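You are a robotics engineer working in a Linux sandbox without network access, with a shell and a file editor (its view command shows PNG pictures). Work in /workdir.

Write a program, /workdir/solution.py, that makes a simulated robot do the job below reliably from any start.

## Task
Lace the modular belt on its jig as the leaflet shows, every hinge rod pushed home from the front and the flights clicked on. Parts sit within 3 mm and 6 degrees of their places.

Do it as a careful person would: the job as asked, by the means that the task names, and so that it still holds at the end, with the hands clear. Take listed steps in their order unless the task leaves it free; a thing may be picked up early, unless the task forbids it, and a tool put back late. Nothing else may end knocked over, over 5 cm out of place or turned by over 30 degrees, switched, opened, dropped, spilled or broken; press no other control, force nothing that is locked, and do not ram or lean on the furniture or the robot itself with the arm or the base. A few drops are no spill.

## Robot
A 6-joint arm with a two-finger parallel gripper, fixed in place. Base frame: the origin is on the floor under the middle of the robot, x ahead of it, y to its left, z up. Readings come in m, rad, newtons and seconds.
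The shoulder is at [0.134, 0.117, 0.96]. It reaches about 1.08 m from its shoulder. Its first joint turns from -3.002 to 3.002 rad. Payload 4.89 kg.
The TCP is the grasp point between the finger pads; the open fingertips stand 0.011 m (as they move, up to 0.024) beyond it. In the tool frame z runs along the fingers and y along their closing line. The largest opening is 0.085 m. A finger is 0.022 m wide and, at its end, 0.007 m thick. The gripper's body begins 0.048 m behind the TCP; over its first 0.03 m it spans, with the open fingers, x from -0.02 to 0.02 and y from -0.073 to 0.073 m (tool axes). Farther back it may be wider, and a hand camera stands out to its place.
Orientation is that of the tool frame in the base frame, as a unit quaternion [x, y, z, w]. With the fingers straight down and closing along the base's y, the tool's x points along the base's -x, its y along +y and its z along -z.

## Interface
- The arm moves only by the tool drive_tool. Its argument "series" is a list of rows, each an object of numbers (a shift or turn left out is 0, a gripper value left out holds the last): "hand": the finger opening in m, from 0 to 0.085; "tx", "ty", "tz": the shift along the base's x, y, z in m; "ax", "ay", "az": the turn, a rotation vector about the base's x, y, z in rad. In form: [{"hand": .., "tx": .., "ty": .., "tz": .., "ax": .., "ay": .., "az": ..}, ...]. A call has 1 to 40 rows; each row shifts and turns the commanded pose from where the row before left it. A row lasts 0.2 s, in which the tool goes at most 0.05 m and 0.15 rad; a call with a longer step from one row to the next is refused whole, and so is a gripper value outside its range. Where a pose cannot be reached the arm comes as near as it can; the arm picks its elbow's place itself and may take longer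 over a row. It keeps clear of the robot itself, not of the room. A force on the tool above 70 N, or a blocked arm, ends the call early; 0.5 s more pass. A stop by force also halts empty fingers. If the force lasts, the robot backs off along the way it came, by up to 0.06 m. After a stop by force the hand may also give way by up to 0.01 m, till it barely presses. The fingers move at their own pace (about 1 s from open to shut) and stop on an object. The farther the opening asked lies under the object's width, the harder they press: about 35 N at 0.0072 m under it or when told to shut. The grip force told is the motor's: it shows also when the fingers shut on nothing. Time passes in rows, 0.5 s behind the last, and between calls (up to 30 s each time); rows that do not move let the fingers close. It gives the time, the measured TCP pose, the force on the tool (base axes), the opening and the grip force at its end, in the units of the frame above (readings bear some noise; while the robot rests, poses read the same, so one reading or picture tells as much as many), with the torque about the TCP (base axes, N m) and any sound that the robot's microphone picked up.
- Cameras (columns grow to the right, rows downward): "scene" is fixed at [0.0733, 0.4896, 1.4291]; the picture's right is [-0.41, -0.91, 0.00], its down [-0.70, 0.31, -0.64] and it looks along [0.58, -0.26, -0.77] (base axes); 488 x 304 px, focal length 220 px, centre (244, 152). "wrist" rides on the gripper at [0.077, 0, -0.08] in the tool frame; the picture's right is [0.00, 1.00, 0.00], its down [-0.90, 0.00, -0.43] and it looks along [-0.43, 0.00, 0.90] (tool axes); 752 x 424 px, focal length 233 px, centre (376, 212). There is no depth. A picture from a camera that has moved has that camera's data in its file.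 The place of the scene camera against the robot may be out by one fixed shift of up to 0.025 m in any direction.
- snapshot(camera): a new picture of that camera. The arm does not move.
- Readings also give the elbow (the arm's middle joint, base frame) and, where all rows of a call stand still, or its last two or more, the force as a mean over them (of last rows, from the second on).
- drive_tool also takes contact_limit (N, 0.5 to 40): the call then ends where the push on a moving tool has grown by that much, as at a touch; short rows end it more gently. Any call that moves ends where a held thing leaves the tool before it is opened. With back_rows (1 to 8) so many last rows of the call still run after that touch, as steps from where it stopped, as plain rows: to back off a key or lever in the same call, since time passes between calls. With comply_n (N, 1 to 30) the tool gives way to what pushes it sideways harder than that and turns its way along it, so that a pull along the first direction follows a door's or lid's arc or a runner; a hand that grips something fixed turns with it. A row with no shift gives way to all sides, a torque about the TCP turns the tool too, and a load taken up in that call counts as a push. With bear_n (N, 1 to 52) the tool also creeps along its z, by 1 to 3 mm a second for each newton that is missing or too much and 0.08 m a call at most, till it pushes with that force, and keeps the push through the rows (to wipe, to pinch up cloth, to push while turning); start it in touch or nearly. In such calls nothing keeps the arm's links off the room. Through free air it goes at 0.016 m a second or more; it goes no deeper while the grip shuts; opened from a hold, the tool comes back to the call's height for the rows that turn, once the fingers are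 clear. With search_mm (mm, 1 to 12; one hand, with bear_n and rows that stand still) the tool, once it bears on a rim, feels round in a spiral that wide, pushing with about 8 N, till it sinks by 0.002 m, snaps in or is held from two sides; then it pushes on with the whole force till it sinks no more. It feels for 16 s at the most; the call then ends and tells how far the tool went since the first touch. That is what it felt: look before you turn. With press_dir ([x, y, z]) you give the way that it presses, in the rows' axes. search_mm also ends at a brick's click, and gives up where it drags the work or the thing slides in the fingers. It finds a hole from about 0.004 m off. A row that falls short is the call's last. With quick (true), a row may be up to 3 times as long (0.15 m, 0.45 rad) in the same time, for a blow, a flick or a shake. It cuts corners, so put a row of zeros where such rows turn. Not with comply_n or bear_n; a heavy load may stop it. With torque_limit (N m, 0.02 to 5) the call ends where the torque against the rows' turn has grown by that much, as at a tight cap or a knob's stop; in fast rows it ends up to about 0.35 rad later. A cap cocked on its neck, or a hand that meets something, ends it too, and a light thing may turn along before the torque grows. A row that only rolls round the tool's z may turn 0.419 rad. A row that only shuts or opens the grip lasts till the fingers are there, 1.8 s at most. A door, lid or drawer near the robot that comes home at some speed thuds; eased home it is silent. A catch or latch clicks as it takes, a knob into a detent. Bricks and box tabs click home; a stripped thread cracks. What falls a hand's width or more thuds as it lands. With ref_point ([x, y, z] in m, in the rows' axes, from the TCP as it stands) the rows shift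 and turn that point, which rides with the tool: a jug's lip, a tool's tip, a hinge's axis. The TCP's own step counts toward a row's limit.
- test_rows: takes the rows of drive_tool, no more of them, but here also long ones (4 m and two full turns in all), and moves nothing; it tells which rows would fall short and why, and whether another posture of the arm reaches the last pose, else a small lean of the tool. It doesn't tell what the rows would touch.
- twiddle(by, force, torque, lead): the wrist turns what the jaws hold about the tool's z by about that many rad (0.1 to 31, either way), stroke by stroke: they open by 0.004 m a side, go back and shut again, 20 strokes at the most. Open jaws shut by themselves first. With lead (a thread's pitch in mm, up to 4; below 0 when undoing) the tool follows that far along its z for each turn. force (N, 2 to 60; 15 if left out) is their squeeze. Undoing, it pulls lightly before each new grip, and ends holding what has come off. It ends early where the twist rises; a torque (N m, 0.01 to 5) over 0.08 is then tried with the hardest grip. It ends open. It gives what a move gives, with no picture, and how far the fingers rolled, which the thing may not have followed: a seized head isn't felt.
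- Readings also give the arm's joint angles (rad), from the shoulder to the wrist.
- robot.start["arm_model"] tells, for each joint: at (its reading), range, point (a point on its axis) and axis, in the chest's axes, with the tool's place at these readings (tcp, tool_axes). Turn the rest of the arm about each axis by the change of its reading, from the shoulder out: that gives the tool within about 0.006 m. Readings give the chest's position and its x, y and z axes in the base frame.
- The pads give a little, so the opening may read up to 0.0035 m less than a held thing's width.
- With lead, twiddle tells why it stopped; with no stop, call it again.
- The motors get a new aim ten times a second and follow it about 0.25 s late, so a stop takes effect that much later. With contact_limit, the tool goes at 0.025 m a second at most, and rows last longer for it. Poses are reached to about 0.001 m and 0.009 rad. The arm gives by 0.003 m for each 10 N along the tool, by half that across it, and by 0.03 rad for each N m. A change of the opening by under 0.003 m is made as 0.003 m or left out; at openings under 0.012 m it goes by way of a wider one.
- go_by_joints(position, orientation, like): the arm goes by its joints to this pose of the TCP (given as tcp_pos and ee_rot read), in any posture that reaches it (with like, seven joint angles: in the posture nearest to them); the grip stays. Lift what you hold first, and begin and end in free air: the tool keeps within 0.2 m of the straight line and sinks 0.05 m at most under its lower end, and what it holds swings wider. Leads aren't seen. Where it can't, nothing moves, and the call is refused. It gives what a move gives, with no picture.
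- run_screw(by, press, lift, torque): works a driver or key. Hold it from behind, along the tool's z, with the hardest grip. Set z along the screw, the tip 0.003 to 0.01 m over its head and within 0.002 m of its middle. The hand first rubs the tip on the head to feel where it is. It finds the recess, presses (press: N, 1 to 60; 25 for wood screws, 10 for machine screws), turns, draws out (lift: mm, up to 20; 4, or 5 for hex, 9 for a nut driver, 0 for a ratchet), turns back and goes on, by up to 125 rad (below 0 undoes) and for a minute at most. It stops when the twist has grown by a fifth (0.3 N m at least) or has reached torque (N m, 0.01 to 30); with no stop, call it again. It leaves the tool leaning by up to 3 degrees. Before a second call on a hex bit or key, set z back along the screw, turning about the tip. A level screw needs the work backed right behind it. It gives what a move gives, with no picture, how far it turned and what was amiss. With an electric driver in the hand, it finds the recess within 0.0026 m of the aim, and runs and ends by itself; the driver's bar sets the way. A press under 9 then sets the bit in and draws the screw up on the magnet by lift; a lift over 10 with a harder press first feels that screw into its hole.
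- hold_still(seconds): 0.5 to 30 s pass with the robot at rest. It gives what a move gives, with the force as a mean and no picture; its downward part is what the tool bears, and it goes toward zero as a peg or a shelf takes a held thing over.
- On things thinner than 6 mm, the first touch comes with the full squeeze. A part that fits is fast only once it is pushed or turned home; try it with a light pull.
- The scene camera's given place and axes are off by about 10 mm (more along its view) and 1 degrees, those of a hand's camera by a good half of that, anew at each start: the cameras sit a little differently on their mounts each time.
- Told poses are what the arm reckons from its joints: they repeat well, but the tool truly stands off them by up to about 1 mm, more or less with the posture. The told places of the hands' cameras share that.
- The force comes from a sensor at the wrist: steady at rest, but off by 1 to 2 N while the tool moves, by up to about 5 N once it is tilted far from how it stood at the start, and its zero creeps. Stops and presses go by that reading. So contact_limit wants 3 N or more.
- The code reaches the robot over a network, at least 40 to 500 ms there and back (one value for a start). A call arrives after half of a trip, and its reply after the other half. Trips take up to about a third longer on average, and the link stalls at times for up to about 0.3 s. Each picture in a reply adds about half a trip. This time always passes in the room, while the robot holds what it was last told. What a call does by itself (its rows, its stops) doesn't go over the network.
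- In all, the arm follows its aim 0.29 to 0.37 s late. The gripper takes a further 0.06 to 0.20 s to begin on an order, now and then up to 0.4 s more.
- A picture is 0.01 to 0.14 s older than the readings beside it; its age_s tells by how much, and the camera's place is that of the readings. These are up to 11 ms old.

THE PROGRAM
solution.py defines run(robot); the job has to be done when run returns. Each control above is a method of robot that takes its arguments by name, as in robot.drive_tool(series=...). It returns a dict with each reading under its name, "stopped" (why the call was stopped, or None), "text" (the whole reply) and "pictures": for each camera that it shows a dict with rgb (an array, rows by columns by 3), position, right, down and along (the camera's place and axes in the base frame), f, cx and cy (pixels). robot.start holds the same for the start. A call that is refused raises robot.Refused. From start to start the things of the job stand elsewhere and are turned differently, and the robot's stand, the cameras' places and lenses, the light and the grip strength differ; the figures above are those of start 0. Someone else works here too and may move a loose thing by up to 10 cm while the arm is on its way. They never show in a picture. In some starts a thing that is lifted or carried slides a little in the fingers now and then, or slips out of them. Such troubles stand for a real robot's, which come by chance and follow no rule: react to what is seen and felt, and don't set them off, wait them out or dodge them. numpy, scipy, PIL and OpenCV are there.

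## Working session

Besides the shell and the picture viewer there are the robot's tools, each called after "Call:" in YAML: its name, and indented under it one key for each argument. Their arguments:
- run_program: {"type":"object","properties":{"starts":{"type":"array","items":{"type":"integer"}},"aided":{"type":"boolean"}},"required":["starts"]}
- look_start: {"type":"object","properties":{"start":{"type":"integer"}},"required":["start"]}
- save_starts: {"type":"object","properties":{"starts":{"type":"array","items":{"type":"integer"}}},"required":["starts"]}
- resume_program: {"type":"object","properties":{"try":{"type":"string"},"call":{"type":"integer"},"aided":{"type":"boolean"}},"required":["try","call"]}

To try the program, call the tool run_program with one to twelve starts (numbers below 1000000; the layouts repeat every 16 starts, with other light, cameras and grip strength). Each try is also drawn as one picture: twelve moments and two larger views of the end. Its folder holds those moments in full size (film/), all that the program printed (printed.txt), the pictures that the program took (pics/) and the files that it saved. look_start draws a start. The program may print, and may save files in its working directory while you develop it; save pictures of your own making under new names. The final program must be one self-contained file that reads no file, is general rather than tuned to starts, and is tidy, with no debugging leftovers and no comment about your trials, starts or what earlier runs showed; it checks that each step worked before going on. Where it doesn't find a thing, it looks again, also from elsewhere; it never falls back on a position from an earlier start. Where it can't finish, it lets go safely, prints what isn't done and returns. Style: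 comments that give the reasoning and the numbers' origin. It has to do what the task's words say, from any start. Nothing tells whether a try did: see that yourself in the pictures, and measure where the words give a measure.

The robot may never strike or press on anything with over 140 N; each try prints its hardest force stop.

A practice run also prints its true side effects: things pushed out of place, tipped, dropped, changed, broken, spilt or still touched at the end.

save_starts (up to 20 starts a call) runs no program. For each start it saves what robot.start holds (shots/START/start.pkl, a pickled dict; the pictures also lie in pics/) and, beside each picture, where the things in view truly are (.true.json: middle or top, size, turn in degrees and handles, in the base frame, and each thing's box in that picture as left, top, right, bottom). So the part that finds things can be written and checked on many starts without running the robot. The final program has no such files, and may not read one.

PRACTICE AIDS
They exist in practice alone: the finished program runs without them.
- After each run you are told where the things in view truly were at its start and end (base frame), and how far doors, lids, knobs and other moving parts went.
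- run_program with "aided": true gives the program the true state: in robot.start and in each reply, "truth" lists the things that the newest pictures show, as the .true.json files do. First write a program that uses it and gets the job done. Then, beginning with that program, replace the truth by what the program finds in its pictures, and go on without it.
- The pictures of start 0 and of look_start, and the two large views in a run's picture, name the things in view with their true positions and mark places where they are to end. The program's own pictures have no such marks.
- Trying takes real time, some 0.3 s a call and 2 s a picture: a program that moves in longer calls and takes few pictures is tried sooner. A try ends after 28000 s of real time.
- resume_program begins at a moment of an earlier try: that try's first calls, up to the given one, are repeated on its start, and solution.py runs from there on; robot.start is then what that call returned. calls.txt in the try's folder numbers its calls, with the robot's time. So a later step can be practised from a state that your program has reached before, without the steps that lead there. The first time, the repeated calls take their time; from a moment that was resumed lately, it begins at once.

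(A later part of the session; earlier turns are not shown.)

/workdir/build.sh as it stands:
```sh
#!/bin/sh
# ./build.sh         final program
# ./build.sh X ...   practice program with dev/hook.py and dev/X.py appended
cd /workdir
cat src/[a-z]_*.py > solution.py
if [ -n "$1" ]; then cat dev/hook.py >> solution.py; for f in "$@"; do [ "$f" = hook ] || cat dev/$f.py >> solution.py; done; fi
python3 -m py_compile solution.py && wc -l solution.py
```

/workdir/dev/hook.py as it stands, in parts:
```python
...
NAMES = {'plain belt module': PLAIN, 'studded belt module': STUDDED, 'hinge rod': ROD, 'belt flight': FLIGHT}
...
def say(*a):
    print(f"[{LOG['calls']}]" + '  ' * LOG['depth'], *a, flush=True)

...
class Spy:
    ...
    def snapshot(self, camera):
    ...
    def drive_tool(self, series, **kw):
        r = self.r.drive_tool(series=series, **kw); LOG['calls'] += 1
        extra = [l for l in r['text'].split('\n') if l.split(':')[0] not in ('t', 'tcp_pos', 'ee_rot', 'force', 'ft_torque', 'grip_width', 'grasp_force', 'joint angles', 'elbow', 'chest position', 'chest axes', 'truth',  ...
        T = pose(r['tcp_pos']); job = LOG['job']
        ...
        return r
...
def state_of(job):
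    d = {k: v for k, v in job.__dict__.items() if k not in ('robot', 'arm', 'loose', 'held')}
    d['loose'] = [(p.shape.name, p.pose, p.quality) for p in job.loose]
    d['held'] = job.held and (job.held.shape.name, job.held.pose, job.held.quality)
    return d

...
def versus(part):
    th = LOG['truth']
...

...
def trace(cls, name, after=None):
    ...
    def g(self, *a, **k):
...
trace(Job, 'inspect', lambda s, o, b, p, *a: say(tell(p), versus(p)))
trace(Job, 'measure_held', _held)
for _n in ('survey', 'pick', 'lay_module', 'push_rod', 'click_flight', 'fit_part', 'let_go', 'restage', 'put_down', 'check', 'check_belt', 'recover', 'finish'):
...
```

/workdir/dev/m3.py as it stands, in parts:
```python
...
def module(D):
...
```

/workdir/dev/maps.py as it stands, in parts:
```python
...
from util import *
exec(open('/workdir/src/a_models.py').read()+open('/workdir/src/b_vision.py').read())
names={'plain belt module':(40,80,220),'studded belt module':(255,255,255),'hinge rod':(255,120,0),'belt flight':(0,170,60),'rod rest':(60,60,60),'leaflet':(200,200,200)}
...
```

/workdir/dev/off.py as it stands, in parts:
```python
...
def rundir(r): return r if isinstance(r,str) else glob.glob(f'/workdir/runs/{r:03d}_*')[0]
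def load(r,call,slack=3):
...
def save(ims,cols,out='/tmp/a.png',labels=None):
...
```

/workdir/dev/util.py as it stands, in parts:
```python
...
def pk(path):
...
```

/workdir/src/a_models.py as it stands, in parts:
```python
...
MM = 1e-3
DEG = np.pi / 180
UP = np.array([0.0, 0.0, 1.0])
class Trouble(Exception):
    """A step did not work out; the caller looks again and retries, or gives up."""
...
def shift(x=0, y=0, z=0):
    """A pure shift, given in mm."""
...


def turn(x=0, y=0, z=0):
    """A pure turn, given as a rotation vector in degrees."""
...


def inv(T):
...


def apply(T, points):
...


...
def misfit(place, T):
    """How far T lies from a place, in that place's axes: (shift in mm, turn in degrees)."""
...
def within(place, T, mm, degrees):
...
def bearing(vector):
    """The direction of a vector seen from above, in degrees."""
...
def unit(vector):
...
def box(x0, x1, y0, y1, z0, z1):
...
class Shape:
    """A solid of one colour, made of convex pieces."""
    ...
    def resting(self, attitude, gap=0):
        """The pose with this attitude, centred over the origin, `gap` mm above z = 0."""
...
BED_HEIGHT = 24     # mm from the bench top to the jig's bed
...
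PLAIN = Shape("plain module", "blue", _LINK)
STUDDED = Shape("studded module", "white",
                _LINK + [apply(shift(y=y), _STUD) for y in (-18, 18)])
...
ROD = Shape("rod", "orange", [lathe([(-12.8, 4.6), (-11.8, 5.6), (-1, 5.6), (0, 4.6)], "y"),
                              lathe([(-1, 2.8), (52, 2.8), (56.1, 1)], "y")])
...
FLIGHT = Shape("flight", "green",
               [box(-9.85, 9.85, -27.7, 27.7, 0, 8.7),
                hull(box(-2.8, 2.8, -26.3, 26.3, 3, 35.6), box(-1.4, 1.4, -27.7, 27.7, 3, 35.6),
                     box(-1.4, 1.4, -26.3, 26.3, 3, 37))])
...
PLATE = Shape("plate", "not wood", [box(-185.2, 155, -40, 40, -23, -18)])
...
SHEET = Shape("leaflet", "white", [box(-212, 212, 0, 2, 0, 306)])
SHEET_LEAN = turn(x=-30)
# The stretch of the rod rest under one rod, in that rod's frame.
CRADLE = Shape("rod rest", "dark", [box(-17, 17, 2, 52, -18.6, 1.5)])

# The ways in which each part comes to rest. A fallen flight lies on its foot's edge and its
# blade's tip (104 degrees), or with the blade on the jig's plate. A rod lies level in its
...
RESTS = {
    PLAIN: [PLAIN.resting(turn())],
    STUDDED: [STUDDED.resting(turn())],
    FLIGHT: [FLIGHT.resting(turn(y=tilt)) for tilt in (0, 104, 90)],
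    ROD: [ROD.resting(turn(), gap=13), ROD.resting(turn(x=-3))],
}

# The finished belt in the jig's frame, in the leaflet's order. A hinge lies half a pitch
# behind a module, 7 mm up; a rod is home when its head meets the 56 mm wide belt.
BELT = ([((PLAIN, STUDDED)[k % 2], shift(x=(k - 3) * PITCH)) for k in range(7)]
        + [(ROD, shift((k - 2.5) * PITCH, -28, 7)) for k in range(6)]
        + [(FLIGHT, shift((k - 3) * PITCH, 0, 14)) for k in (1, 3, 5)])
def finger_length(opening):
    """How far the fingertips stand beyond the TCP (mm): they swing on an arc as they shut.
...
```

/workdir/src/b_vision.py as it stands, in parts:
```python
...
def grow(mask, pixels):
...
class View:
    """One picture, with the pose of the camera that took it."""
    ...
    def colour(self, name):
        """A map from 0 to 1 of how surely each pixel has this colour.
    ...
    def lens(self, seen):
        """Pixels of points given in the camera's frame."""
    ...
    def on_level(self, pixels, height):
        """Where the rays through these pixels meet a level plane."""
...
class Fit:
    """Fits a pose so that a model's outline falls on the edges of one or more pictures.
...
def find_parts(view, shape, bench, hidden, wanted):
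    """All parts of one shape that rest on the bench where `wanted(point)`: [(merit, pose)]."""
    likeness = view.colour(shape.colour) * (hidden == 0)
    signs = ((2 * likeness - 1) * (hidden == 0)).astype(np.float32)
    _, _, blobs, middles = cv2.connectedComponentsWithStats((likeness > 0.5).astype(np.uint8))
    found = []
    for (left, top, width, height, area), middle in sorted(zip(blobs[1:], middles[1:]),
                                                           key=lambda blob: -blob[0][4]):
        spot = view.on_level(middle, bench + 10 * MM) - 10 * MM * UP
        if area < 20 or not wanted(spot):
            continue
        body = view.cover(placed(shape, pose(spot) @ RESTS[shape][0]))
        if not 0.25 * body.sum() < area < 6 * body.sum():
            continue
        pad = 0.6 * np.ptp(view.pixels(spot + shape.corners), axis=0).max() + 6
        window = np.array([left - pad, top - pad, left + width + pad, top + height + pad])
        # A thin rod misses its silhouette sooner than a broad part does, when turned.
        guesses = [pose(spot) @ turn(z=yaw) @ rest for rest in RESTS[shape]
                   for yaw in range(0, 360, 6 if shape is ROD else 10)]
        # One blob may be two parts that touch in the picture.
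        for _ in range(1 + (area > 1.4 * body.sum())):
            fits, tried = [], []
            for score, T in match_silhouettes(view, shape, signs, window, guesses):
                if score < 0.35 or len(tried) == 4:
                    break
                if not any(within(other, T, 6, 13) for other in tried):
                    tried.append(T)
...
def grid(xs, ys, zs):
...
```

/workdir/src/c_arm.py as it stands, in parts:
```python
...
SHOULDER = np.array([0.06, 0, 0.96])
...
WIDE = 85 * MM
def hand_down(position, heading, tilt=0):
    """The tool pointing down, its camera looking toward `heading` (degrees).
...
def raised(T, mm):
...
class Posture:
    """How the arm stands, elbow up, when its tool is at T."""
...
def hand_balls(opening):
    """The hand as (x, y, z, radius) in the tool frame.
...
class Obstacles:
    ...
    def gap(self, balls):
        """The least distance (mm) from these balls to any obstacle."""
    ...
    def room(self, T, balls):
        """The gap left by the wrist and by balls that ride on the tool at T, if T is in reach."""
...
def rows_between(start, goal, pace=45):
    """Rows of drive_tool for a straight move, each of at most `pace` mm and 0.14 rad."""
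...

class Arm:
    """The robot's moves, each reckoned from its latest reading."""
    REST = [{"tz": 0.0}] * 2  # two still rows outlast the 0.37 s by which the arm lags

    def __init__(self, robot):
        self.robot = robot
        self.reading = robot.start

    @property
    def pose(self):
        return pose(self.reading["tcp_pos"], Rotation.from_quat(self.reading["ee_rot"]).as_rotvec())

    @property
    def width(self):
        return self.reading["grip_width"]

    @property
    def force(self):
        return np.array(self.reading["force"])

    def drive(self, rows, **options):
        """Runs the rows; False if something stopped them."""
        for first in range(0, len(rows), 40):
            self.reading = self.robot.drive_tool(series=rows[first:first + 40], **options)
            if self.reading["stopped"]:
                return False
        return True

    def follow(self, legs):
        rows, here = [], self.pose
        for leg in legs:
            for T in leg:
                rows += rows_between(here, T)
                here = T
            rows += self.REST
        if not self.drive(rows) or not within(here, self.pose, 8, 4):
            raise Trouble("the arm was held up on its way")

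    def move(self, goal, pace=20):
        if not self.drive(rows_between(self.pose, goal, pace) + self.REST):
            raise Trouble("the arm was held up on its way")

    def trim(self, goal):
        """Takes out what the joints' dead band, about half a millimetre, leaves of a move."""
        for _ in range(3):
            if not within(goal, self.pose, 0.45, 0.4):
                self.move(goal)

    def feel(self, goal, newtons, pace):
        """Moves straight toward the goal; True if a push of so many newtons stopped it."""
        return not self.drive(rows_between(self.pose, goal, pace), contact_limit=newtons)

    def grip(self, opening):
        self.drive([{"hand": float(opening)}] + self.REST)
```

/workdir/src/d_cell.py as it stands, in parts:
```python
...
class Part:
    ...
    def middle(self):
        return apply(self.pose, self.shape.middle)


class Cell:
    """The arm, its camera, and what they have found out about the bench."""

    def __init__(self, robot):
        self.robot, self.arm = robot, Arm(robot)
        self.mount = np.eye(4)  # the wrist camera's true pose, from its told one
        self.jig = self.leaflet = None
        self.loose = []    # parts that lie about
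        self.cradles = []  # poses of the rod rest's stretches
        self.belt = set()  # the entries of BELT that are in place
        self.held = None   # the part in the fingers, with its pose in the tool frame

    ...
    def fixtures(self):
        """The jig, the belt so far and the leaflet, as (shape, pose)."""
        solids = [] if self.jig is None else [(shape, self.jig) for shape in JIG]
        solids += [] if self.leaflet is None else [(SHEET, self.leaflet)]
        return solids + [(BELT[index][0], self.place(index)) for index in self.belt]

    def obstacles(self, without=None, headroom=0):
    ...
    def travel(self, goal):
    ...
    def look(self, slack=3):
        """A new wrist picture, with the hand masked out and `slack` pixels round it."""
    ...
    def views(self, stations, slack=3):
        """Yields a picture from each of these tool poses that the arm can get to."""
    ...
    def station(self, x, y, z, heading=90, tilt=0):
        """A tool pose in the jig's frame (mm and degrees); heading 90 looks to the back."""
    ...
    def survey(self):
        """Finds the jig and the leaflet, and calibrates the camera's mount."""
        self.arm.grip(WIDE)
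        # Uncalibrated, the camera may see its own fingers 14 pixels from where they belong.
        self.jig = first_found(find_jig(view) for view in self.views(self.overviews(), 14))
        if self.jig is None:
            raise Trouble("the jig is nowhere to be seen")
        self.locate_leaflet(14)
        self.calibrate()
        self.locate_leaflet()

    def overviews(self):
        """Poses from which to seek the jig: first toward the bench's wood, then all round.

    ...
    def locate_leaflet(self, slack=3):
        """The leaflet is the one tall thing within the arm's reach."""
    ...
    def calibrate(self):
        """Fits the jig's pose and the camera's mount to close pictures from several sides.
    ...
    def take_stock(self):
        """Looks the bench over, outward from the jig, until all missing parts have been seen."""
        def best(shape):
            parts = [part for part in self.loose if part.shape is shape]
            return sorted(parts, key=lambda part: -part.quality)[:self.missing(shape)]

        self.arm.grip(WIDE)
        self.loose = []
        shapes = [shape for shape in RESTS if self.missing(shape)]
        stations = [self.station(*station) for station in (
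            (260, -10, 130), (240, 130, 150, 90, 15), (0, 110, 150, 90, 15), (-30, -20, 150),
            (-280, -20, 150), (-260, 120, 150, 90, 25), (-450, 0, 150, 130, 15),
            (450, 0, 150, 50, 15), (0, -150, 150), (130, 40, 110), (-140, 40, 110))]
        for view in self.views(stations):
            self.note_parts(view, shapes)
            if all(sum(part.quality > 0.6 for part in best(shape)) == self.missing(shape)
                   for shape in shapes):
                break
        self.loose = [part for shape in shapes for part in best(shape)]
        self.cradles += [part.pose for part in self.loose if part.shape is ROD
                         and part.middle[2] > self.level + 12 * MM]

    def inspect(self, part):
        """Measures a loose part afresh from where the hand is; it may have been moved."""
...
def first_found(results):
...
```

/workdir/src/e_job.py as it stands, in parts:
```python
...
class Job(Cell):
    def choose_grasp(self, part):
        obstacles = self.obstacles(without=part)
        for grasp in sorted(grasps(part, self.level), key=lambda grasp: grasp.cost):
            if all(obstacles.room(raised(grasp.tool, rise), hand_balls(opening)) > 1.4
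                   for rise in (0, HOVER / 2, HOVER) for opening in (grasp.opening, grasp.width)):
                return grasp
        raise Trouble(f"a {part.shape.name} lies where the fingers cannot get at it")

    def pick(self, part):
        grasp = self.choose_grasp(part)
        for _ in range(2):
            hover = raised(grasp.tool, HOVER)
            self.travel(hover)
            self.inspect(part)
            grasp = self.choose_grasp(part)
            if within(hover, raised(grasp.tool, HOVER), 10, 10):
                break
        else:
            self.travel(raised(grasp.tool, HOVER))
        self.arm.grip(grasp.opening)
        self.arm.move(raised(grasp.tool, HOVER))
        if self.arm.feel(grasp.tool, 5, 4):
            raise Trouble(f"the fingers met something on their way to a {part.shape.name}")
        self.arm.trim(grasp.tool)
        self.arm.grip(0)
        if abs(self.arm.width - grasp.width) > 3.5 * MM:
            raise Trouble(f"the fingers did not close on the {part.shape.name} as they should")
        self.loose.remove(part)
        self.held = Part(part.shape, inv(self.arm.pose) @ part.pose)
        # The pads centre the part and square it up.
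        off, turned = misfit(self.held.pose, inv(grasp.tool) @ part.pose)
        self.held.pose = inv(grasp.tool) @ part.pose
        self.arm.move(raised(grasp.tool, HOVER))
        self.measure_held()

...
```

View /tmp/a.png

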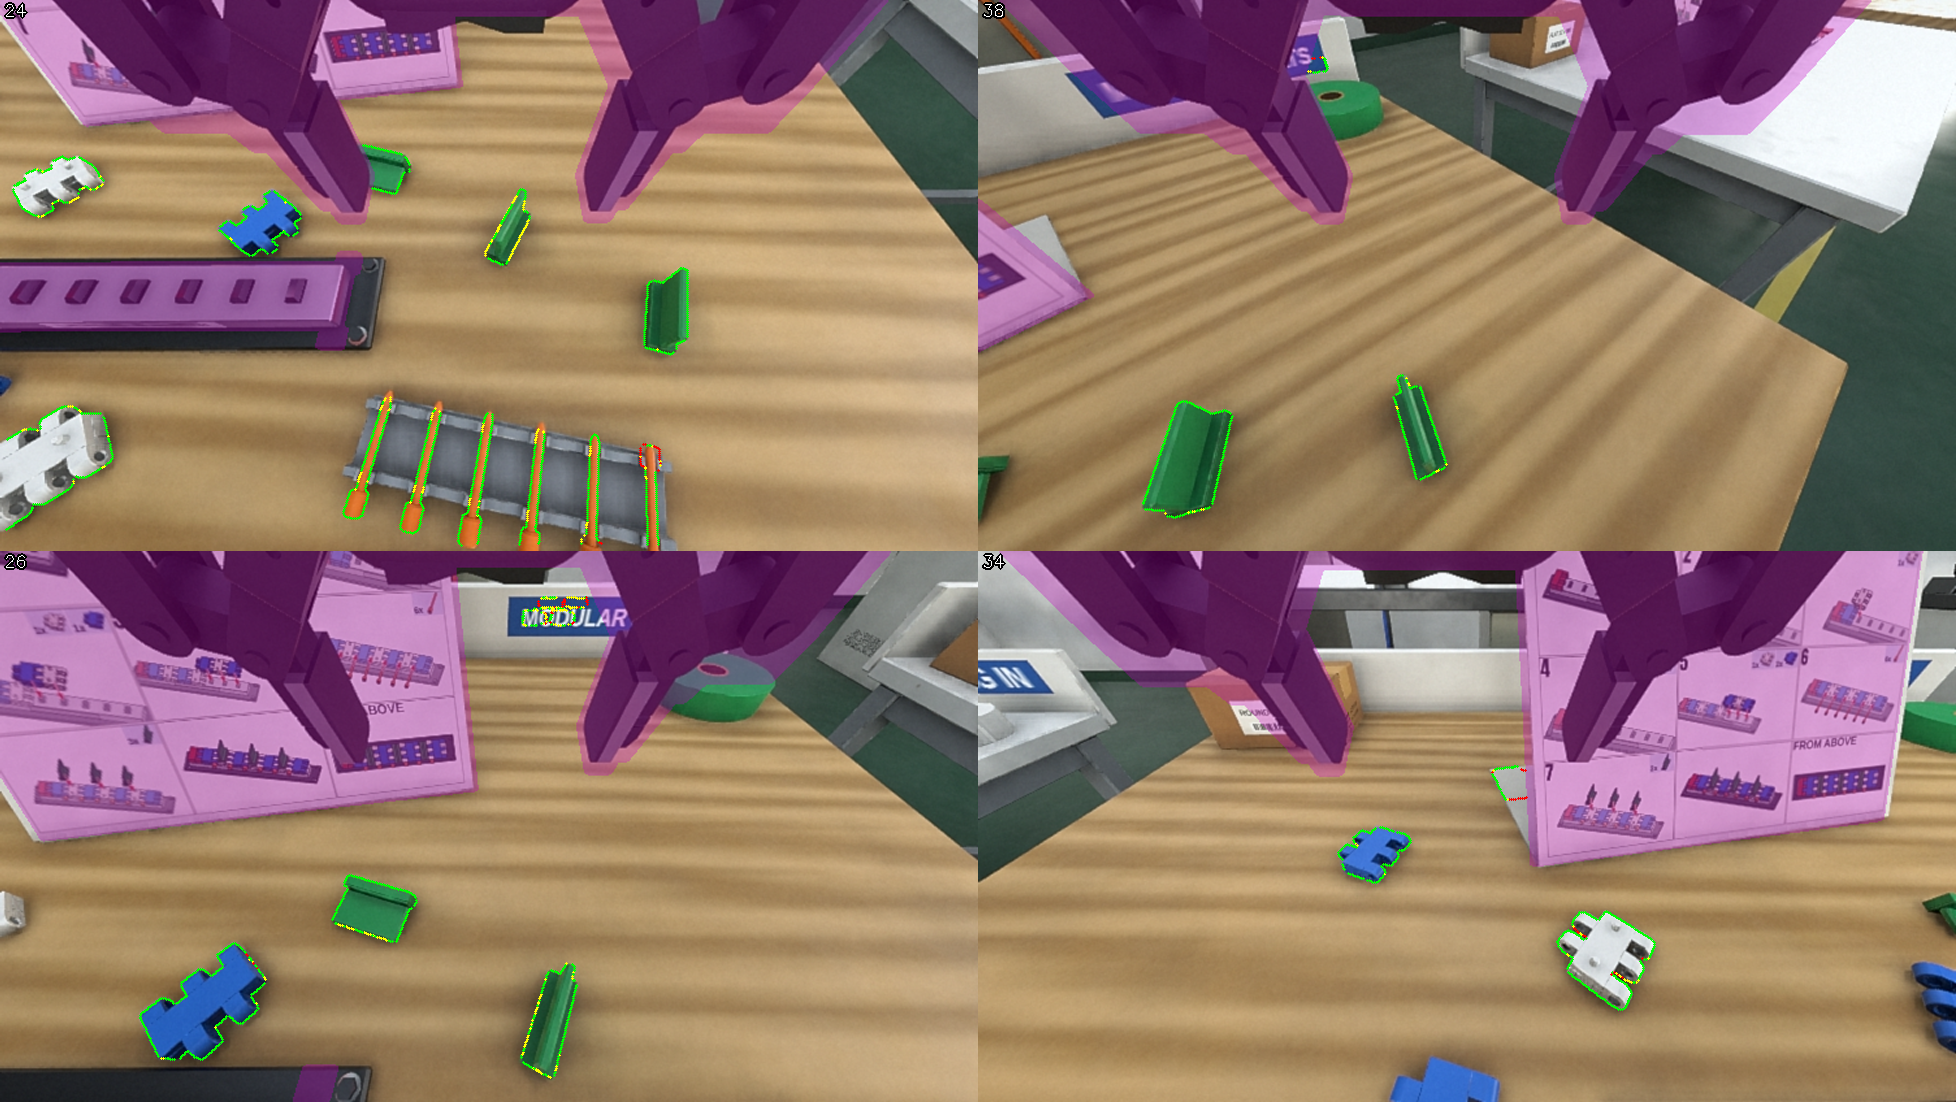

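```bash
cd /workdir && python3 - <<'E'
p='src/a_models.py'; s=open(p).read()
s=s.replace('''SHEET_LEAN = turn(x=-30)
''','''SHEET_LEAN = turn(x=-30)
# For keeping clear of it: the sheet with 8 mm to spare, and its foot, in the bench's axes.
PLACARD = Shape("leaflet", "white", [box(-220, 220, -6, 10, 0, 314)])
FOOT = Shape("leaflet's foot", "white", [box(-220, 220, 0, 165, 0, 4)])
''')
open(p,'w').write(s)

p='src/b_vision.py'; s=open(p).read()
s=s.replace('''    _, _, blobs, middles = cv2.connectedComponentsWithStats((likeness > 0.5).astype(np.uint8))
    found = []
    for (left, top, width, height, area), middle in sorted(zip(blobs[1:], middles[1:]),
                                                           key=lambda blob: -blob[0][4]):
        spot = view.on_level(middle, bench + 10 * MM) - 10 * MM * UP
''','''    count, labels, blobs, middles = cv2.connectedComponentsWithStats(
        (likeness > 0.5).astype(np.uint8))
    found = []
    for label in sorted(range(1, count), key=lambda label: -blobs[label, 4]):
        left, top, width, height, area = blobs[label]
        spot = view.on_level(middles[label], bench + 10 * MM) - 10 * MM * UP
''')
s=s.replace('''        # A thin rod misses its silhouette sooner than a broad part does, when turned.
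        guesses = [pose(spot) @ turn(z=yaw) @ rest for rest in RESTS[shape]
''','''        rests = RESTS[shape]
        if shape is ROD:
            # A rod's size hardly tells its height, but the grey rest round it does.
            blob = (labels == label).astype(np.uint8)
            around = (grow(blob, 7) > grow(blob, 2)) & (hidden == 0)
            rests = rests[:1] if view.colour("not wood")[around].sum() > around.sum() / 4 else rests[1:]
        # A thin rod misses its silhouette sooner than a broad part does, when turned.
        guesses = [pose(spot) @ turn(z=yaw) @ rest for rest in rests
''')
open(p,'w').write(s)

p='src/c_arm.py'; s=open(p).read()
old=s[s.index("class Arm:"):]
new='''class Arm:
    """The robot's moves, each reckoned from its latest reading."""
    REST = [{"tz": 0.0}] * 2  # two still rows outlast the 0.37 s by which the arm lags

    def __init__(self, robot):
        self.robot = robot
        self.reading = robot.start
        self.snaps = 0  # how often the microphone has heard something snap home

    @property
    def pose(self):
        return pose(self.reading["tcp_pos"], Rotation.from_quat(self.reading["ee_rot"]).as_rotvec())

    @property
    def width(self):
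        return self.reading["grip_width"]

    def drive(self, rows, **options):
        """Runs the rows; False if something stopped them."""
        for first in range(0, len(rows), 40):
            self.reading = self.robot.drive_tool(series=rows[first:first + 40], **options)
            self.snaps += any(word in str(self.reading.get("heard")) for word in ("snap", "click"))
            if "left the tool" in self.reading["text"]:
                raise Trouble("a part slipped out of the fingers")
            if self.reading["stopped"]:
                return False
        return True

    def follow(self, legs):
        rows, here = [], self.pose
        for leg in legs:
            if not within(here, leg[-1], 0.5, 0.5):
                for T in leg:
                    rows += rows_between(here, T)
                    here = T
                rows += self.REST
        if not self.drive(rows) or not within(here, self.pose, 8, 4):
            raise Trouble("the arm was held up on its way")

    def move(self, goal, tolerance=2.0):
        """Goes straight to the goal through free air, correcting till within so many mm.

        The joints' dead band is about half a millimetre, so finer aims are not always met.
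        """
        for _ in range(3):
            if within(goal, self.pose, tolerance, 0.5):
                return
            if not self.drive(rows_between(self.pose, goal, 20) + self.REST):
                raise Trouble("the arm was held up on its way")

    def feel(self, goal, newtons, pace):
        """Goes straight toward the goal until something pushes back with so many newtons.

        The arm is left slack. Gives how far it ended short of the goal (mm).
        """
        way = unit(goal[:3, 3] - self.pose[:3, 3])
        stopped = not self.drive(rows_between(self.pose, goal, pace), contact_limit=newtons)
        short = (goal[:3, 3] - self.pose[:3, 3]) @ way / MM
        if not stopped and short > 2:
            self.drive(rows_between(goal, self.pose) + self.REST)
        return short

    def search(self, way, newtons):
        """Feels round for a hole within 3 mm, pushes into it, and leaves the arm slack."""
        self.drive(self.REST, bear_n=newtons, search_mm=3, press_dir=way.tolist())
        # The arm gives by at least 0.15 mm for each newton.
        for _ in range(3):
            force = np.array(self.reading["force"])
            if np.linalg.norm(force) > 4:
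                self.drive(rows_between(pose(), pose(0.15 * MM * force)) + self.REST)

    def grip(self, opening):
        if abs(opening - self.width) > 3 * MM:
            self.drive([{"hand": float(opening)}] + self.REST)


'''
open(p,'w').write(s.replace(old,new))

p='src/d_cell.py'; s=open(p).read()
s=s.replace('''        solids += [] if self.leaflet is None else [(SHEET, self.leaflet)]
''','''        if self.leaflet is not None:
            solids += [(PLACARD, self.leaflet), (FOOT, self.leaflet @ inv(SHEET_LEAN))]
''')
s=s.replace('''        self.held = None   #''','''        self.ground = []   # points that are known to lie on the bench
        self.held = None   #''')
s=s.replace('''        self.locate_leaflet(14)
        self.calibrate()
        self.locate_leaflet()
''','''        self.locate_leaflet(14)
        self.calibrate()
        self.locate_leaflet()
        self.ground = [*apply(self.jig, PLATE.corners),
                       *apply(self.leaflet, grid((-212, 212), [0], [0]))]
''')
s=s.replace('''            (260, -10, 130), (240, 130, 150, 90, 15), (0, 110, 150, 90, 15), (-30, -20, 150),
            (-280, -20, 150), (-260, 120, 150, 90, 25), (-450, 0, 150, 130, 15),
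            (450, 0, 150, 50, 15), (0, -150, 150), (130, 40, 110), (-140, 40, 110))]''',
'''            (0, -50, 150), (260, -60, 140), (240, 120, 150, 90, 15), (0, 110, 150, 90, 15),
            (-280, -30, 150), (-260, 120, 150, 90, 25), (-450, 0, 150, 130, 15),
            (400, -130, 130), (130, 40, 110), (-140, 40, 110), (-140, -150, 150))]''')
s=s.replace('''        self.cradles += [part.pose''','''        self.ground += [part.middle for part in self.loose if part.quality > 0.7]
        self.cradles += [part.pose''')
open(p,'w').write(s)
E
cat > src/e_hands.py <<'E'
# ----------------------------------------------------------------------- handling parts

HOVER = 43  # mm over a grasp: the part is in full view, and once lifted it clears the rest
SNUG = 1.4  # mm that the fingers keep from other things; sight and arm err by about 1 mm


class Grasp:
    """A way to take a part: the tool's pose, the opening on the way down, the width held."""

    def __init__(self, tool, opening, width, cost):
        self.tool, self.opening, self.width, self.cost = tool, opening * MM, width * MM, cost


def side_grasp(spot, heading, tilt, lift):
    """The pose that centres on a spot what the pads have within 14 mm of the bench.

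    The spot lies on the bench, and the fingertips' lowest edge stays `lift` mm over it.
    """
    attitude = hand_down((0, 0, 0), heading, tilt)
    pad = apply(attitude, grid(range(-11, 12), [0], finger_length(56 * MM) - np.arange(30)))
    lowest = pad[:, 2].min()
    x, y, _ = pad[pad[:, 2] < lowest + (14 - lift) * MM].mean(0)
    return pose(spot + [-x, -y, lift * MM - lowest]) @ attitude


def grasps(part, level, direct):
    """Ways to take a part, the best first.

    The direct ones come from straight above and suit the belt. The others lean, so as to
    reach farther or to stand a flight up, or take a module by its knuckles.
    """
    def on_bench(point):
        return np.r_[apply(part.pose, np.array(point) * MM)[:2], level]

    across, found = bearing(part.pose[:, 1]), []
    if part.shape is ROD:
        # By the head, with the pads' front edge 1.5 mm short of its face, so that the head
        # meets the belt first. For the belt, the camera has to be on the head's side.
        lift = max((part.pose[2, 3] - level) / MM - 6.5, 2)
        for side, tilt in [(0, 0)] if direct else itertools.product((0, 180), (0, -25, 25)):
            spot = on_bench((0, -12.5 if direct else -6, 0))
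            tool = side_grasp(spot, across + side, tilt, 0)
            tool = raised(tool, lift) @ shift(z=finger_length(56 * MM) - finger_length(11 * MM))
            found += [Grasp(tool, opening, 11.2, abs(tilt) - opening) for opening in (22, 17)]
        return sorted(found, key=lambda grasp: grasp.cost)
    fallen = part.pose[2, 2] < 0.5
    sides = (-90, 90) if direct or part.shape is FLIGHT else (-90, 90, 0, 180)
    tilts = [0] if direct else (-70, -64, -45, -35, -25, -15, 0, 15, 25, 34, 40)
    # The higher lift clears the jig's plate, which is 6 mm thick.
    for side, tilt, lift, rise in itertools.product(sides, tilts, (2.5, 8),
                                                    (7, 12, 16, 20) if fallen else [7]):
        tool = side_grasp(on_bench((0, 0, rise)), across + side, tilt, lift)
        cost = (abs(tilt) / 5 + 2 * lift + rise / 4 + 10 * (side % 180 == 0)
                + abs(Posture(tool).roll) / 10)
        found += [Grasp(tool, opening, 56 if side % 180 else 54, cost - opening / 4)
                  for opening in (72, 63)]
    return sorted(found, key=lambda grasp: grasp.cost)


def fits(obstacles, tool, openings):
    """Whether the hand can go down from the hover to this pose, and open and shut there."""
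    return all(obstacles.room(raised(tool, rise), hand_balls(opening)) > SNUG
               for rise in (0, HOVER, HOVER / 2) for opening in openings)


class Hands(Cell):
    """Taking parts up and putting them down."""

    def free_spots(self, part, obstacles):
        """Places on the bench with room for a part and the fingers, the nearest first."""
        bounds = cv2.convexHull(np.float32(self.ground)[:, :2])
        spots = [spot for spot in apply(self.jig, grid(range(-440, 441, 40), range(-140, 221, 40),
                                                      [-BED_HEIGHT]))
                 if cv2.pointPolygonTest(bounds, tuple(spot[:2]), False) > 0
                 and obstacles.gap(np.array([[*spot[:2], spot[2] + 0.07, 0.069]])) > 0
                 and all(obstacles.gap(np.c_[spot + RING, np.zeros(len(RING))]) > 4 for _ in [0])
                 and Posture(hand_down(spot + 0.1 * UP, bearing(spot))).possible]
        return sorted(spots, key=lambda spot: np.linalg.norm(spot - part.middle))

    def set_down(self, part, tool, opening, rest, spots, obstacles):
        """The tool's pose that sets a part, taken at `tool`, down in this rest; or None."""
        held = inv(tool) @ part.pose
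        hand = apply(rest @ inv(held), hand_balls(opening)[:, :3])
        if (hand[:, 2] - hand_balls(opening)[:, 3]).min() < SNUG * MM:
            return None
        # Square to the jig is best: that is how it will be taken again.
        yaws = bearing(self.jig[:, 0]) + np.array([0, 180, 30, -30, 150, -150, 60, -60, 120, -120, 90, -90])
        for spot, yaw in itertools.product(spots, yaws):
            end = pose(spot) @ turn(z=yaw) @ rest
            if fits(obstacles, end @ inv(held), [opening]):
                return end
        return None
E
echo
```

```text
(no output)
```

```bash
cd /workdir && python3 - <<'E'
p='src/a_models.py'; s=open(p).read()
old=s[s.index("# The ways in which each part comes to rest."):s.index("# The finished belt")]
new='''# The ways in which each part comes to rest on the bench, the useful one first. A fallen flight
# lies on its foot's edge and its blade's tip, a rod on its head and its point.
RESTS = {
    PLAIN: [PLAIN.resting(turn())],
    STUDDED: [STUDDED.resting(turn())],
    FLIGHT: [FLIGHT.resting(turn()), FLIGHT.resting(turn(y=104))],
    ROD: [ROD.resting(turn(x=-3))],
}
PROPPED_FLIGHT = FLIGHT.resting(turn(y=90))  # fallen, with its blade on the jig's plate
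CRADLED_ROD = ROD.resting(turn(), gap=13)    # in the rod rest

'''
open(p,'w').write(s.replace(old,new))
p='src/b_vision.py'; s=open(p).read()
old=s[s.index("        rests = RESTS[shape]\n"):s.index("        # A thin rod misses")]
new='''        rests = RESTS[shape] + [PROPPED_FLIGHT] * (shape is FLIGHT)
        if shape is ROD:
            # A rod's size hardly tells its height, but the grey of the rest round it does.
            blob = (labels == label).astype(np.uint8)
            around = (grow(blob, 7) > grow(blob, 2)) & (hidden == 0)
            if view.colour("not wood")[around].sum() > around.sum() / 4:
                rests = [CRADLED_ROD]
'''
open(p,'w').write(s.replace(old,new))
E
cat > src/e_hands.py <<'E'
# ----------------------------------------------------------------------- handling parts

HOVER = 43  # mm over a grasp: the part is in full view, and once lifted it clears the rest
SNUG = 1.4  # mm that the fingers keep from other things; sight and arm err by about 1 mm


class Grasp:
    """A way to take a part: the tool's pose, the opening on the way down, the width held."""

    def __init__(self, tool, opening, width, cost):
        self.tool, self.opening, self.width, self.cost = tool, opening * MM, width * MM, cost


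def pinch(spot, heading, tilt, lift, width):
    """The tool's pose that centres over a spot what the pads have within 14 mm of it.

    The fingertips' lowest edge, when they are `width` mm apart, stays `lift` mm over the spot.
    """
    attitude = hand_down((0, 0, 0), heading, tilt)
    pad = apply(attitude, grid(range(-11, 12), [0], finger_length(width * MM) - np.arange(30)))
    lowest = pad[:, 2].min()
    x, y, _ = pad[pad[:, 2] < lowest + (14 - lift) * MM].mean(0)
    return pose(spot + [-x, -y, lift * MM - lowest]) @ attitude


def grasps(part, level, direct):
    """Ways to take a part, the best first.

    The direct ones come from straight above and suit the belt. The others may lean, so as to
    reach farther or to stand a flight up, or take a module by its knuckles.
    """
    def under(point, height=level):
        return np.r_[apply(part.pose, np.array(point) * MM)[:2], height]

    across, found = bearing(part.pose[:, 1]), []
    if part.shape is ROD:
        # By the head, with the pads' front edge 1.5 mm short of its face, so that the head
        # meets the belt first. For the belt, the camera has to be on the head's side.
        spot = under((0, -12.5 if direct else -6, 0), max(part.pose[2, 3] - 9 * MM, level))
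        for side, tilt in [(0, 0)] if direct else itertools.product((0, 180), (0, -25, 25)):
            tool = pinch(spot, across + side, tilt, 2, 11.2)
            found += [Grasp(tool, opening, 11.2, abs(tilt) - opening) for opening in (22, 17)]
    else:
        sides = (-90, 90) if direct or part.shape is FLIGHT else (-90, 90, 0, 180)
        tilts = [0] if direct else (-70, -64, -50, -42, -34, -25, -15, 0, 15, 25, 34, 40)
        rises = [7] if part.upright else (7, 12, 16, 20)
        # The higher lift clears the jig's plate, which is 6 mm thick.
        for side, tilt, lift, rise in itertools.product(sides, tilts, (2.2, 8), rises):
            width = 56 if side % 180 else 54
            tool = pinch(under((0, 0, rise)), across + side, tilt, lift, width)
            cost = (abs(tilt) / 5 + 2 * lift + rise / 4 + 5 * (56 - width)
                    + abs(Posture(tool).roll) / 10)
            found += [Grasp(tool, opening, width, cost - opening / 4) for opening in (72, 63)]
    return sorted(found, key=lambda grasp: grasp.cost)


def fits(obstacles, tool, openings):
    """Whether the hand can come down from the hover to this pose, and open and shut there."""
    return Posture(tool).possible and all(
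        obstacles.room(raised(tool, rise), hand_balls(opening)) > SNUG
        for rise in (0, HOVER, HOVER / 2) for opening in openings)


class Hands(Cell):
    """Taking parts up and putting them down."""

    def direct_grasp(self, part, obstacles):
        """A grasp with which the part can go straight to the belt, or None."""
        return first_found(grasp for grasp in grasps(part, self.level, True) if part.upright
                           and fits(obstacles, grasp.tool, (grasp.opening, grasp.width)))

    def free_spots(self, part, near):
        """Places on the bench with room for a part and the open fingers, the nearest first."""
        others = self.obstacles(without=part, headroom=-100)
        bounds = cv2.convexHull(np.float32(self.ground)[:, :2].copy())
        spots = apply(self.jig, grid(range(-440, 441, 40), range(-140, 221, 40), [-BED_HEIGHT]))
        spots = [spot for spot in spots if cv2.pointPolygonTest(bounds, spot[:2].tolist(), False) > 0
                 and others.gap(np.r_[spot, 58 * MM][None]) > 0
                 and Posture(hand_down(spot + 0.15 * UP, bearing(spot))).possible]
        return sorted(spots, key=lambda spot: np.linalg.norm(spot - near))

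    def landing(self, held, opening, rest, spots, obstacles):
        """Where a held part can be set down in this rest: (tool's pose, part's pose) or None."""
        balls = hand_balls(opening)
        lowest = min((apply(rest @ inv(held.pose), hand[:, :3])[:, 2] - hand[:, 3]).min()
                     for hand in (balls, hand_balls(opening - 12 * MM))) / MM
        # Where the fingers would touch the bench first, the part may fall the last bit.
        fall = max(0, SNUG + 0.1 - lowest)
        if fall > 3.5:
            return None
        yaws = bearing(self.jig[:, 0]) + np.array([0, 30, -30, 60, -60, 90])
        for spot, yaw, back in itertools.product(spots, yaws, (0, 180)):
            end = Part(held.shape, pose(spot) @ turn(z=yaw + back) @ rest)
            tool = raised(end.pose @ inv(held.pose), fall)
            if fits(obstacles, tool, [opening]) and (not end.upright
                                                     or self.direct_grasp(end, obstacles)):
                return tool, end.pose
        return None

    def plan_grasp(self, part):
        """How to take a part, and whether it can then go straight to the belt.

        One that lies too far off, hemmed in or on its side is first set down somewhere better.
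        """
        obstacles = self.obstacles(without=part)
        grasp = self.direct_grasp(part, obstacles)
        if grasp:
            return grasp, True
        spots = self.free_spots(part, part.middle)
        usable = [grasp for grasp in grasps(part, self.level, False)
                  if fits(obstacles, grasp.tool, (grasp.opening, grasp.width))]
        for rest, grasp in itertools.product(RESTS[part.shape], usable):
            held = Part(part.shape, inv(grasp.tool) @ part.pose)
            if self.landing(held, grasp.opening, rest, spots, obstacles):
                return grasp, False
        raise Trouble(f"a {part.shape.name} lies where the fingers cannot get at it")

    def pick(self, part):
        """Takes a part up; True if it is held so that it can go straight to the belt."""
        grasp, direct = self.plan_grasp(part)
        for _ in range(2):
            hover = raised(grasp.tool, HOVER)
            self.travel(hover)
            self.arm.grip(grasp.opening)
            self.inspect(part)
            grasp, direct = self.plan_grasp(part)
            if within(hover, raised(grasp.tool, HOVER), 10, 10):
                break
        else:
            self.travel(raised(grasp.tool, HOVER))
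        self.arm.grip(grasp.opening)
        self.arm.move(raised(grasp.tool, HOVER), 1.2)
        if self.arm.feel(grasp.tool, 5, 4) > 2.5:
            raise Trouble(f"the fingers met something on their way to a {part.shape.name}")
        self.arm.move(grasp.tool, 1.2)
        self.arm.grip(0)
        if abs(self.arm.width - grasp.width) > 3 * MM:
            raise Trouble(f"the fingers did not close on the {part.shape.name} as they should")
        # The pads centre the part and square it up, but along them it stays where it lay.
        x, _, z = misfit(self.arm.pose, grasp.tool)[0]
        self.held = Part(part.shape, shift(x, 0, z) @ inv(grasp.tool) @ part.pose)
        self.loose.remove(part)
        self.arm.move(raised(grasp.tool, HOVER))
        return direct

    def check_held(self):
        """Looks whether the part still sits in the fingers as it was taken.

        One picture tells the part's pitch between the pads only to some 3 degrees, which is
        worse than the grasp does; so a free fit counts only where it is clearly the better.
        """
        view, tool, shape = self.look(), self.arm.pose, self.held.shape
        # The camera looks along the gap between the fingers, so they hide nothing of it.
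        layers = [(view, shape, np.zeros_like(view.blocked))]
        guess, pads = tool @ self.held.pose, tool @ shift(z=15)
        steady = Fit(layers, guess, pads, (0.3, 0.2, 0.1, 0.1, 0.1, 0.3), (2, 2, 1.5))
        slid = max((Fit(layers, guess, pads, (6, 0.3, 6, 0.3, 12, 0.5), start=(x, 0, z, 0, pitch, 0))
                    for x, z, pitch in ((0, 0, 0), (5, 0, 0), (-5, 0, 0), (0, 5, 0),
                                        (0, 2, 12), (0, 2, -12))), key=lambda fit: fit.count)
        self.fits = steady, slid
        if slid.count < 1.25 * steady.count + 10 and steady.support > 0.35:
            self.held.pose = inv(tool) @ steady.pose
            return
        if slid.support > 0.35:
            self.held.pose = inv(tool) @ slid.pose
        raise Trouble(f"a {shape.name} has slid in the fingers")

    def let_go(self, opening):
        self.arm.grip(opening)
        self.held = None
        self.arm.move(raised(self.arm.pose, HOVER))

    def put_down(self):
        """Sets the held part down on a free spot, upright if the arm can manage that."""
        held, opening, obstacles = self.held, self.arm.width + 12 * MM, self.obstacles()
        spots = self.free_spots(None, self.arm.pose[:3, 3])
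        landing = first_found(self.landing(held, opening, rest, spots, obstacles)
                              for rest in RESTS[held.shape])
        if landing is None:
            raise Trouble(f"there is no room to put a {held.shape.name} down")
        tool, end = landing
        self.travel(raised(tool, HOVER + 3))
        if self.arm.feel(raised(tool, -1), 4, 2) > 15:
            raise Trouble("something lies on the spot that was free")
        self.let_go(opening)
        self.loose.append(Part(held.shape, end))


E
cat > src/f_job.py <<'E'
# ------------------------------------------------------------------------------- the job

class Job(Hands):
    """The leaflet's steps. Each leaves the hand empty and clear, or raises Trouble."""

    def approach(self, place, lead):
        """Brings the held part to `lead` (a shift) from its place; gives the tool's goal."""
        self.travel(lead @ place @ inv(self.held.pose))
        self.check_held()
        return place @ inv(self.held.pose)

    def lay_module(self, index):
        goal = self.approach(self.place(index), shift(z=32))
        # From 14 mm up, its knuckles run between those of the last module.
        self.arm.move(raised(goal, 17), 0.5)
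        if self.arm.feel(raised(goal, -4), 6, 1) - 4 > 1.8:
            self.arm.search(-UP, 10)
        if self.arm.pose[2, 3] - goal[2, 3] > 2.5 * MM:
            self.arm.move(raised(goal, 32))
            raise Trouble("a module does not go down over its tooth")
        self.let_go(68 * MM)

    def push_rod(self, index):
        inward = self.jig[:3, 1]
        # The rod is 56 mm long, so its point starts 4 mm before the belt.
        back = pose(-60 * MM * inward)
        goal = self.approach(self.place(index), raised(back, 28))
        if self.arm.feel(back @ goal, 5, 4) > 2.5:
            raise Trouble("something lies before the belt")
        self.arm.move(back @ goal, 0.5)
        short = self.arm.feel(pose(8 * MM * inward) @ goal, 35, 2) - 8
        if short > 3:
            self.arm.move(back @ goal)
            raise Trouble("a rod does not go through its hinge")
        self.let_go(22 * MM)

    def click_flight(self, index):
        # A flight is the same either way round.
        place = min((self.place(index), self.place(index) @ turn(z=180)),
                    key=lambda T: abs(Posture(T @ inv(self.held.pose)).roll))
        goal = self.approach(place, shift(z=25))
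        self.arm.move(raised(goal, 8), 0.5)
        snaps = self.arm.snaps
        self.arm.feel(raised(goal, -14), 35, 1)
        if self.arm.snaps == snaps:
            self.arm.move(raised(goal, 25))
            raise Trouble("a flight does not click on")
        self.let_go(68 * MM)

    def fit_part(self, index):
        shape = BELT[index][0]
        while True:
            parts = [part for part in self.loose if part.shape is shape]
            if not parts:
                raise Trouble(f"no {shape.name} is to be seen")
            part = min(parts, key=lambda part: (not self.direct_grasp(part, self.obstacles(part)),
                                                np.linalg.norm(part.middle - self.place(index)[:3, 3])))
            if self.pick(part):
                break
            self.put_down()
        {ROD: self.push_rod, FLIGHT: self.click_flight}.get(shape, self.lay_module)(index)
        self.belt.add(index)
        self.look()

    def recover(self):
        if self.held and self.arm.width > 5 * MM:
            self.arm.move(raised(self.arm.pose, 20))
            self.put_down()
        else:
            self.held = None
            self.look()
            self.arm.grip(min(self.arm.width + 10 * MM, WIDE))
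            self.arm.move(raised(self.arm.pose, HOVER))
        self.take_stock()


def run(robot):
    job = Job(robot)
    job.survey()
    job.take_stock()
    troubles = 0
    for index in range(len(BELT)):
        while index not in job.belt:
            try:
                job.fit_part(index)
            except Trouble as trouble:
                troubles += 1
                if troubles > 5:
                    raise
                job.recover()
    job.arm.grip(WIDE)
    for view in job.views([job.station(0, -40, 110), job.station(0, -150, 200)]):
        pass
E
rm -f src/e_job.py
python3 - <<'E'
p='/workdir/src/d_cell.py'; s=open(p).read()
s=s.replace('''        return apply(self.pose, self.shape.middle)

''','''        return apply(self.pose, self.shape.middle)

    @property
    def upright(self):
        return self.shape is ROD or self.pose[2, 2] > 0.9

''',1)
open(p,'w').write(s)
p='/workdir/dev/hook.py'; s=open(p).read()
s=s.replace("if k not in ('robot', 'arm', 'loose', 'held')","if k not in ('robot', 'arm', 'loose', 'held', 'fits')")
s=s.replace("""trace(Job, 'measure_held', _held)""","""_ch = Job.check_held
def _check_held(self):
    try:
        _ch(self)
    finally:
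        a, b = self.fits
        say(f"held: steady {a.count}/{a.support:.2f} {a.moved} slid {b.count}/{b.support:.2f} {b.moved}", versus(Part(self.held.shape, self.arm.pose @ self.held.pose)))
Job.check_held = _check_held""")
open(p,'w').write(s)
E
cat > dev/t2.py <<'E'
# offline: can every part of every layout be planned for?
exec(open('/workdir/dev/off.py').read())
import time
JIGS={0:(0.510,0.438),1:(.363,.506),2:(.511,.569),4:(.468,.397),5:(.51,.514),6:(.429,.512),7:(.469,.619),8:(.431,.587),9:(.29,.502),10:(.44,.577),12:(.435,.51),13:(.473,.467),14:(.436,.44),15:(.507,.444)}
for s,j in JIGS.items():
    job=Job.__new__(Job); job.jig=pose([*j,0.764])@turn(z=-45); job.leaflet=job.jig@shift(20,255,-24)@SHEET_LEAN
    job.belt=set(); job.cradles=[]; job.loose=[]; job.held=None
    th=[]
    for c in ('scene','wrist'):
        for t in json.load(open(f'/workdir/shots/{s}/pics/000_{c}.true.json'))['things']:
            if t['name'] in NAMES and not any(o['name']==t['name'] and o['centre']==t['centre'] for o in th): th.append(t)
    for t in th:
        sh=NAMES[t['name']]; rest=CRADLED_ROD if sh is ROD else RESTS[sh][t['tilt']>20]
        job.loose.append(Part(sh,pose([*t['centre'][:2],0.74])@turn(z=t['yaw'])@rest))
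    job.cradles=[p.pose for p in job.loose if p.shape is ROD]
    job.ground=[*apply(job.jig,PLATE.corners),*apply(job.leaflet,grid((-212,212),[0],[0]))]+[p.middle for p in job.loose]
    out=[]; t0=time.time()
    for i,(sh,_) in enumerate(BELT):
        for k in range(4):
            parts=[p for p in job.loose if p.shape is sh]
            if not parts: break
            part=min(parts,key=lambda part:(not job.direct_grasp(part,job.obstacles(part)),np.linalg.norm(part.middle-job.place(i)[:3,3])))
            try: g,d=job.plan_grasp(part)
            except Trouble as e: out.append(f'{i}:FAIL r={np.hypot(*(part.middle-SHOULDER)[:2]):.3f}'); job.loose.remove(part); break
            job.loose.remove(part); held=Part(sh,inv(g.tool)@part.pose)
            tilt=np.arcsin(g.tool[2,0])/DEG
            if d:
                if g.opening<0.07 and sh is not ROD or g.tool[2,3]>0.766 and sh is not ROD: out.append(f'{i}:o{g.opening*1e3:.0f}z{(g.tool[2,3]-.74)*1e3:.0f}')
                break
            spots=job.free_spots(None,g.tool[:3,3])
            tool,end=first_found(job.landing(held,g.width+0.012,r,spots,job.obstacles()) for r in RESTS[sh])
            out.append(f'{i}:[r{np.hypot(*(part.middle-SHOULDER)[:2]):.2f} t{-tilt:.0f} w{g.width*1e3:.0f} ->t{-np.arcsin(tool[2,0])/DEG:.0f} up{end[2,2]:.0f} {(apply(inv(job.jig),end[:3,3])[:2]*1e3).round()}]')
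            job.loose.append(Part(sh,end))
        job.belt.add(i)
    print(s,f'{time.time()-t0:.1f}s',' '.join(out),flush=True)
E
python3 dev/t2.py
```

```text
0 4.7s 2:o72z28 6:[r0.92 t15 w56 ->t15 up1 [-320.  180.]] 15:[r0.78 t0 w56 ->t0 up-0 [142. 140.]] 15:[r0.79 t34 w56 ->t-70 up1 [160. 140.]]
1 0.3s 
2 0.6s 4:FAIL r=1.025 6:[r1.01 t25 w56 ->t25 up1 [-360.   60.]]
4 1.2s 5:[r0.52 t0 w54 ->t0 up1 [-240.  -60.]] 6:FAIL r=0.939
5 1.0s 15:[r0.92 t15 w56 ->t15 up1 [320. 140.]]
6 4.3s 15:[r0.81 t0 w56 ->t0 up-0 [182. 180.]] 15:[r0.81 t34 w56 ->t-70 up1 [200. 180.]]
7 6.2s 5:[r0.77 t0 w54 ->t0 up1 [-240.  -60.]] 6:[r0.94 t15 w56 ->t15 up1 [-400.  -20.]] 15:[r0.79 t0 w56 ->t0 up-0 [142. 100.]] 15:[r0.83 t34 w56 ->t-70 up1 [160. 100.]]
8 1.3s 5:[r1.01 t25 w54 ->t25 up1 [-160.  140.]] 6:[r0.94 t15 w56 ->t15 up1 [-280.  100.]]
9 6.1s 1:o72z28 15:[r0.69 t0 w56 ->t0 up-0 [262. 180.]] 15:[r0.70 t34 w56 ->t-70 up1 [280. 180.]]
10 2.0s 5:[r0.95 t15 w56 ->t15 up1 [-320.  100.]] 6:[r0.92 t15 w56 ->t15 up1 [-440.  -20.]] 15:[r0.76 t-15 w56 ->t-15 up1 [120. 100.]]
12 1.0s 5:[r0.93 t15 w56 ->t15 up1 [-240.  180.]]
13 0.7s 0:o72z28 6:[r0.95 t15 w54 ->t15 up1 [-360.  180.]]
14 0.5s 
15 5.8s 15:[r0.71 t-15 w56 ->t-15 up-0 [ 58. 100.]] 15:[r0.73 t0 w56 ->t0 up-0 [ 22. 100.]] 15:[r0.73 t34 w56 ->t-70 up1 [ 40. 100.]]
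```

```bash
cd /workdir && cat > dev/x3.py <<'E'
def _run(robot):
    job = Job(robot)
    for k,(h,t) in enumerate(((-115,0),(-25,0),(65,0),(-25,-60))):
        job.travel(hand_down((0.26,0.42,1.12),h,t))
        p=robot.r.snapshot(camera='scene')['pictures']['scene']
        pickle.dump(dict(pic=p,tool=job.arm.pose),open(f'cam{k}.pkl','wb'))
E
./build.sh x3
```

```text
1429 solution.py
```

Call:
run_program:
  starts: [0]
  aided: true

```text
start 0: the program ran to its end; ended at 23 s after 8 calls; force stops 0; side effects: none; picture: runs/010_start0/film.png
truly, at the start (base frame, m): plain belt module middle [0.371, 0.47, 0.747], turned 27.0 degrees; studded belt module middle [0.486, 0.637, 0.75], turned -89.0 degrees; plain belt module middle [0.339, 0.652, 0.747], turned -61.0 degrees; studded belt module middle [0.263, 0.589, 0.75], turned -43.0 degrees; plain belt module middle [0.425, 0.845, 0.747], turned -68.0 degrees; studded belt module middle [0.415, 0.377, 0.75], turned -97.0 degrees; plain belt module middle [0.604, 0.446, 0.747], turned 97.0 degrees; hinge rod middle [0.571, 0.229, 0.759], turned -56.0 degrees; hinge rod middle [0.59, 0.2, 0.759], turned -56.0 degrees; hinge rod middle [0.609, 0.172, 0.759], turned -56.0 degrees; hinge rod middle [0.628, 0.144, 0.759], turned -56.0 degrees; hinge rod middle [0.647, 0.116, 0.759], turned -56.0 degrees; hinge rod middle [0.666, 0.088, 0.759], turned -56.0 degrees; belt flight middle [0.715, 0.428, 0.747], turned -152.0 degrees; belt flight middle [0.754, 0.282, 0.758], turned -70.0 degrees; belt flight middle [0.784, 0.144, 0.758], turned -61.0 degrees
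truly, at the end (base frame, m): plain belt module middle [0.371, 0.47, 0.747], turned 27.0 degrees; studded belt module middle [0.486, 0.637, 0.75], turned -89.0 degrees; plain belt module middle [0.339, 0.652, 0.747], turned -61.0 degrees; studded belt module middle [0.263, 0.589, 0.75], turned -43.0 degrees; plain belt module middle [0.425, 0.845, 0.747], turned -68.0 degrees; studded belt module middle [0.415, 0.377, 0.75], turned -97.0 degrees; plain belt module middle [0.604, 0.446, 0.747], turned 97.0 degrees
[1] drive35  t=7.8 p=[ 259.6  420.6 1120.4] F=[ 0.6 -0.1  0.2] w=85.2/0.1  
[2] drive16  t=12.2 p=[ 259.6  420.5 1120.7] F=[ 0.3  0.4 -0.1] w=85.2/0.0  
[3] drive19  t=17.2 p=[ 259.4  420.3 1119.1] F=[ 0.2  0.1 -0.1] w=85.2/0.0  
[4] drive23  t=23.0 p=[ 259.7  420.7 1120.3] F=[ 1.1  0.  -0.6] w=85.2/0.0  
cpu 0.059943311 calls 4 pics 0
```

```bash
cd /workdir && cat > /tmp/a.py <<'E'
exec(open('/workdir/dev/off.py').read())
ims=[]
for f in sorted(glob.glob(rundir(10)+'/cam*.pkl')):
    d=pk(f); v=View(d['pic']); im=cv2.resize(np.clip((d['pic']['rgb']/255.)**0.6*255,0,255).astype(np.uint8),None,fx=2,fy=2,interpolation=cv2.INTER_CUBIC)
    B=hand_balls(0.085); B=B[B[:,3]>0]; B=np.vstack([np.c_[apply(d['tool'],B[:,:3]),B[:,3]],Posture(d['tool']).balls()])
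    for b in B:
        c=apply(inv(v.camera),b[:3]); cv2.circle(im,tuple(int(a) for a in v.lens(c)*2),int(2*v.focal*b[3]/c[2]),(255,255,0),1)
    ims.append(im)
save(ims,2)
E
python3 /tmp/a.py
```

```text
(no output)
```

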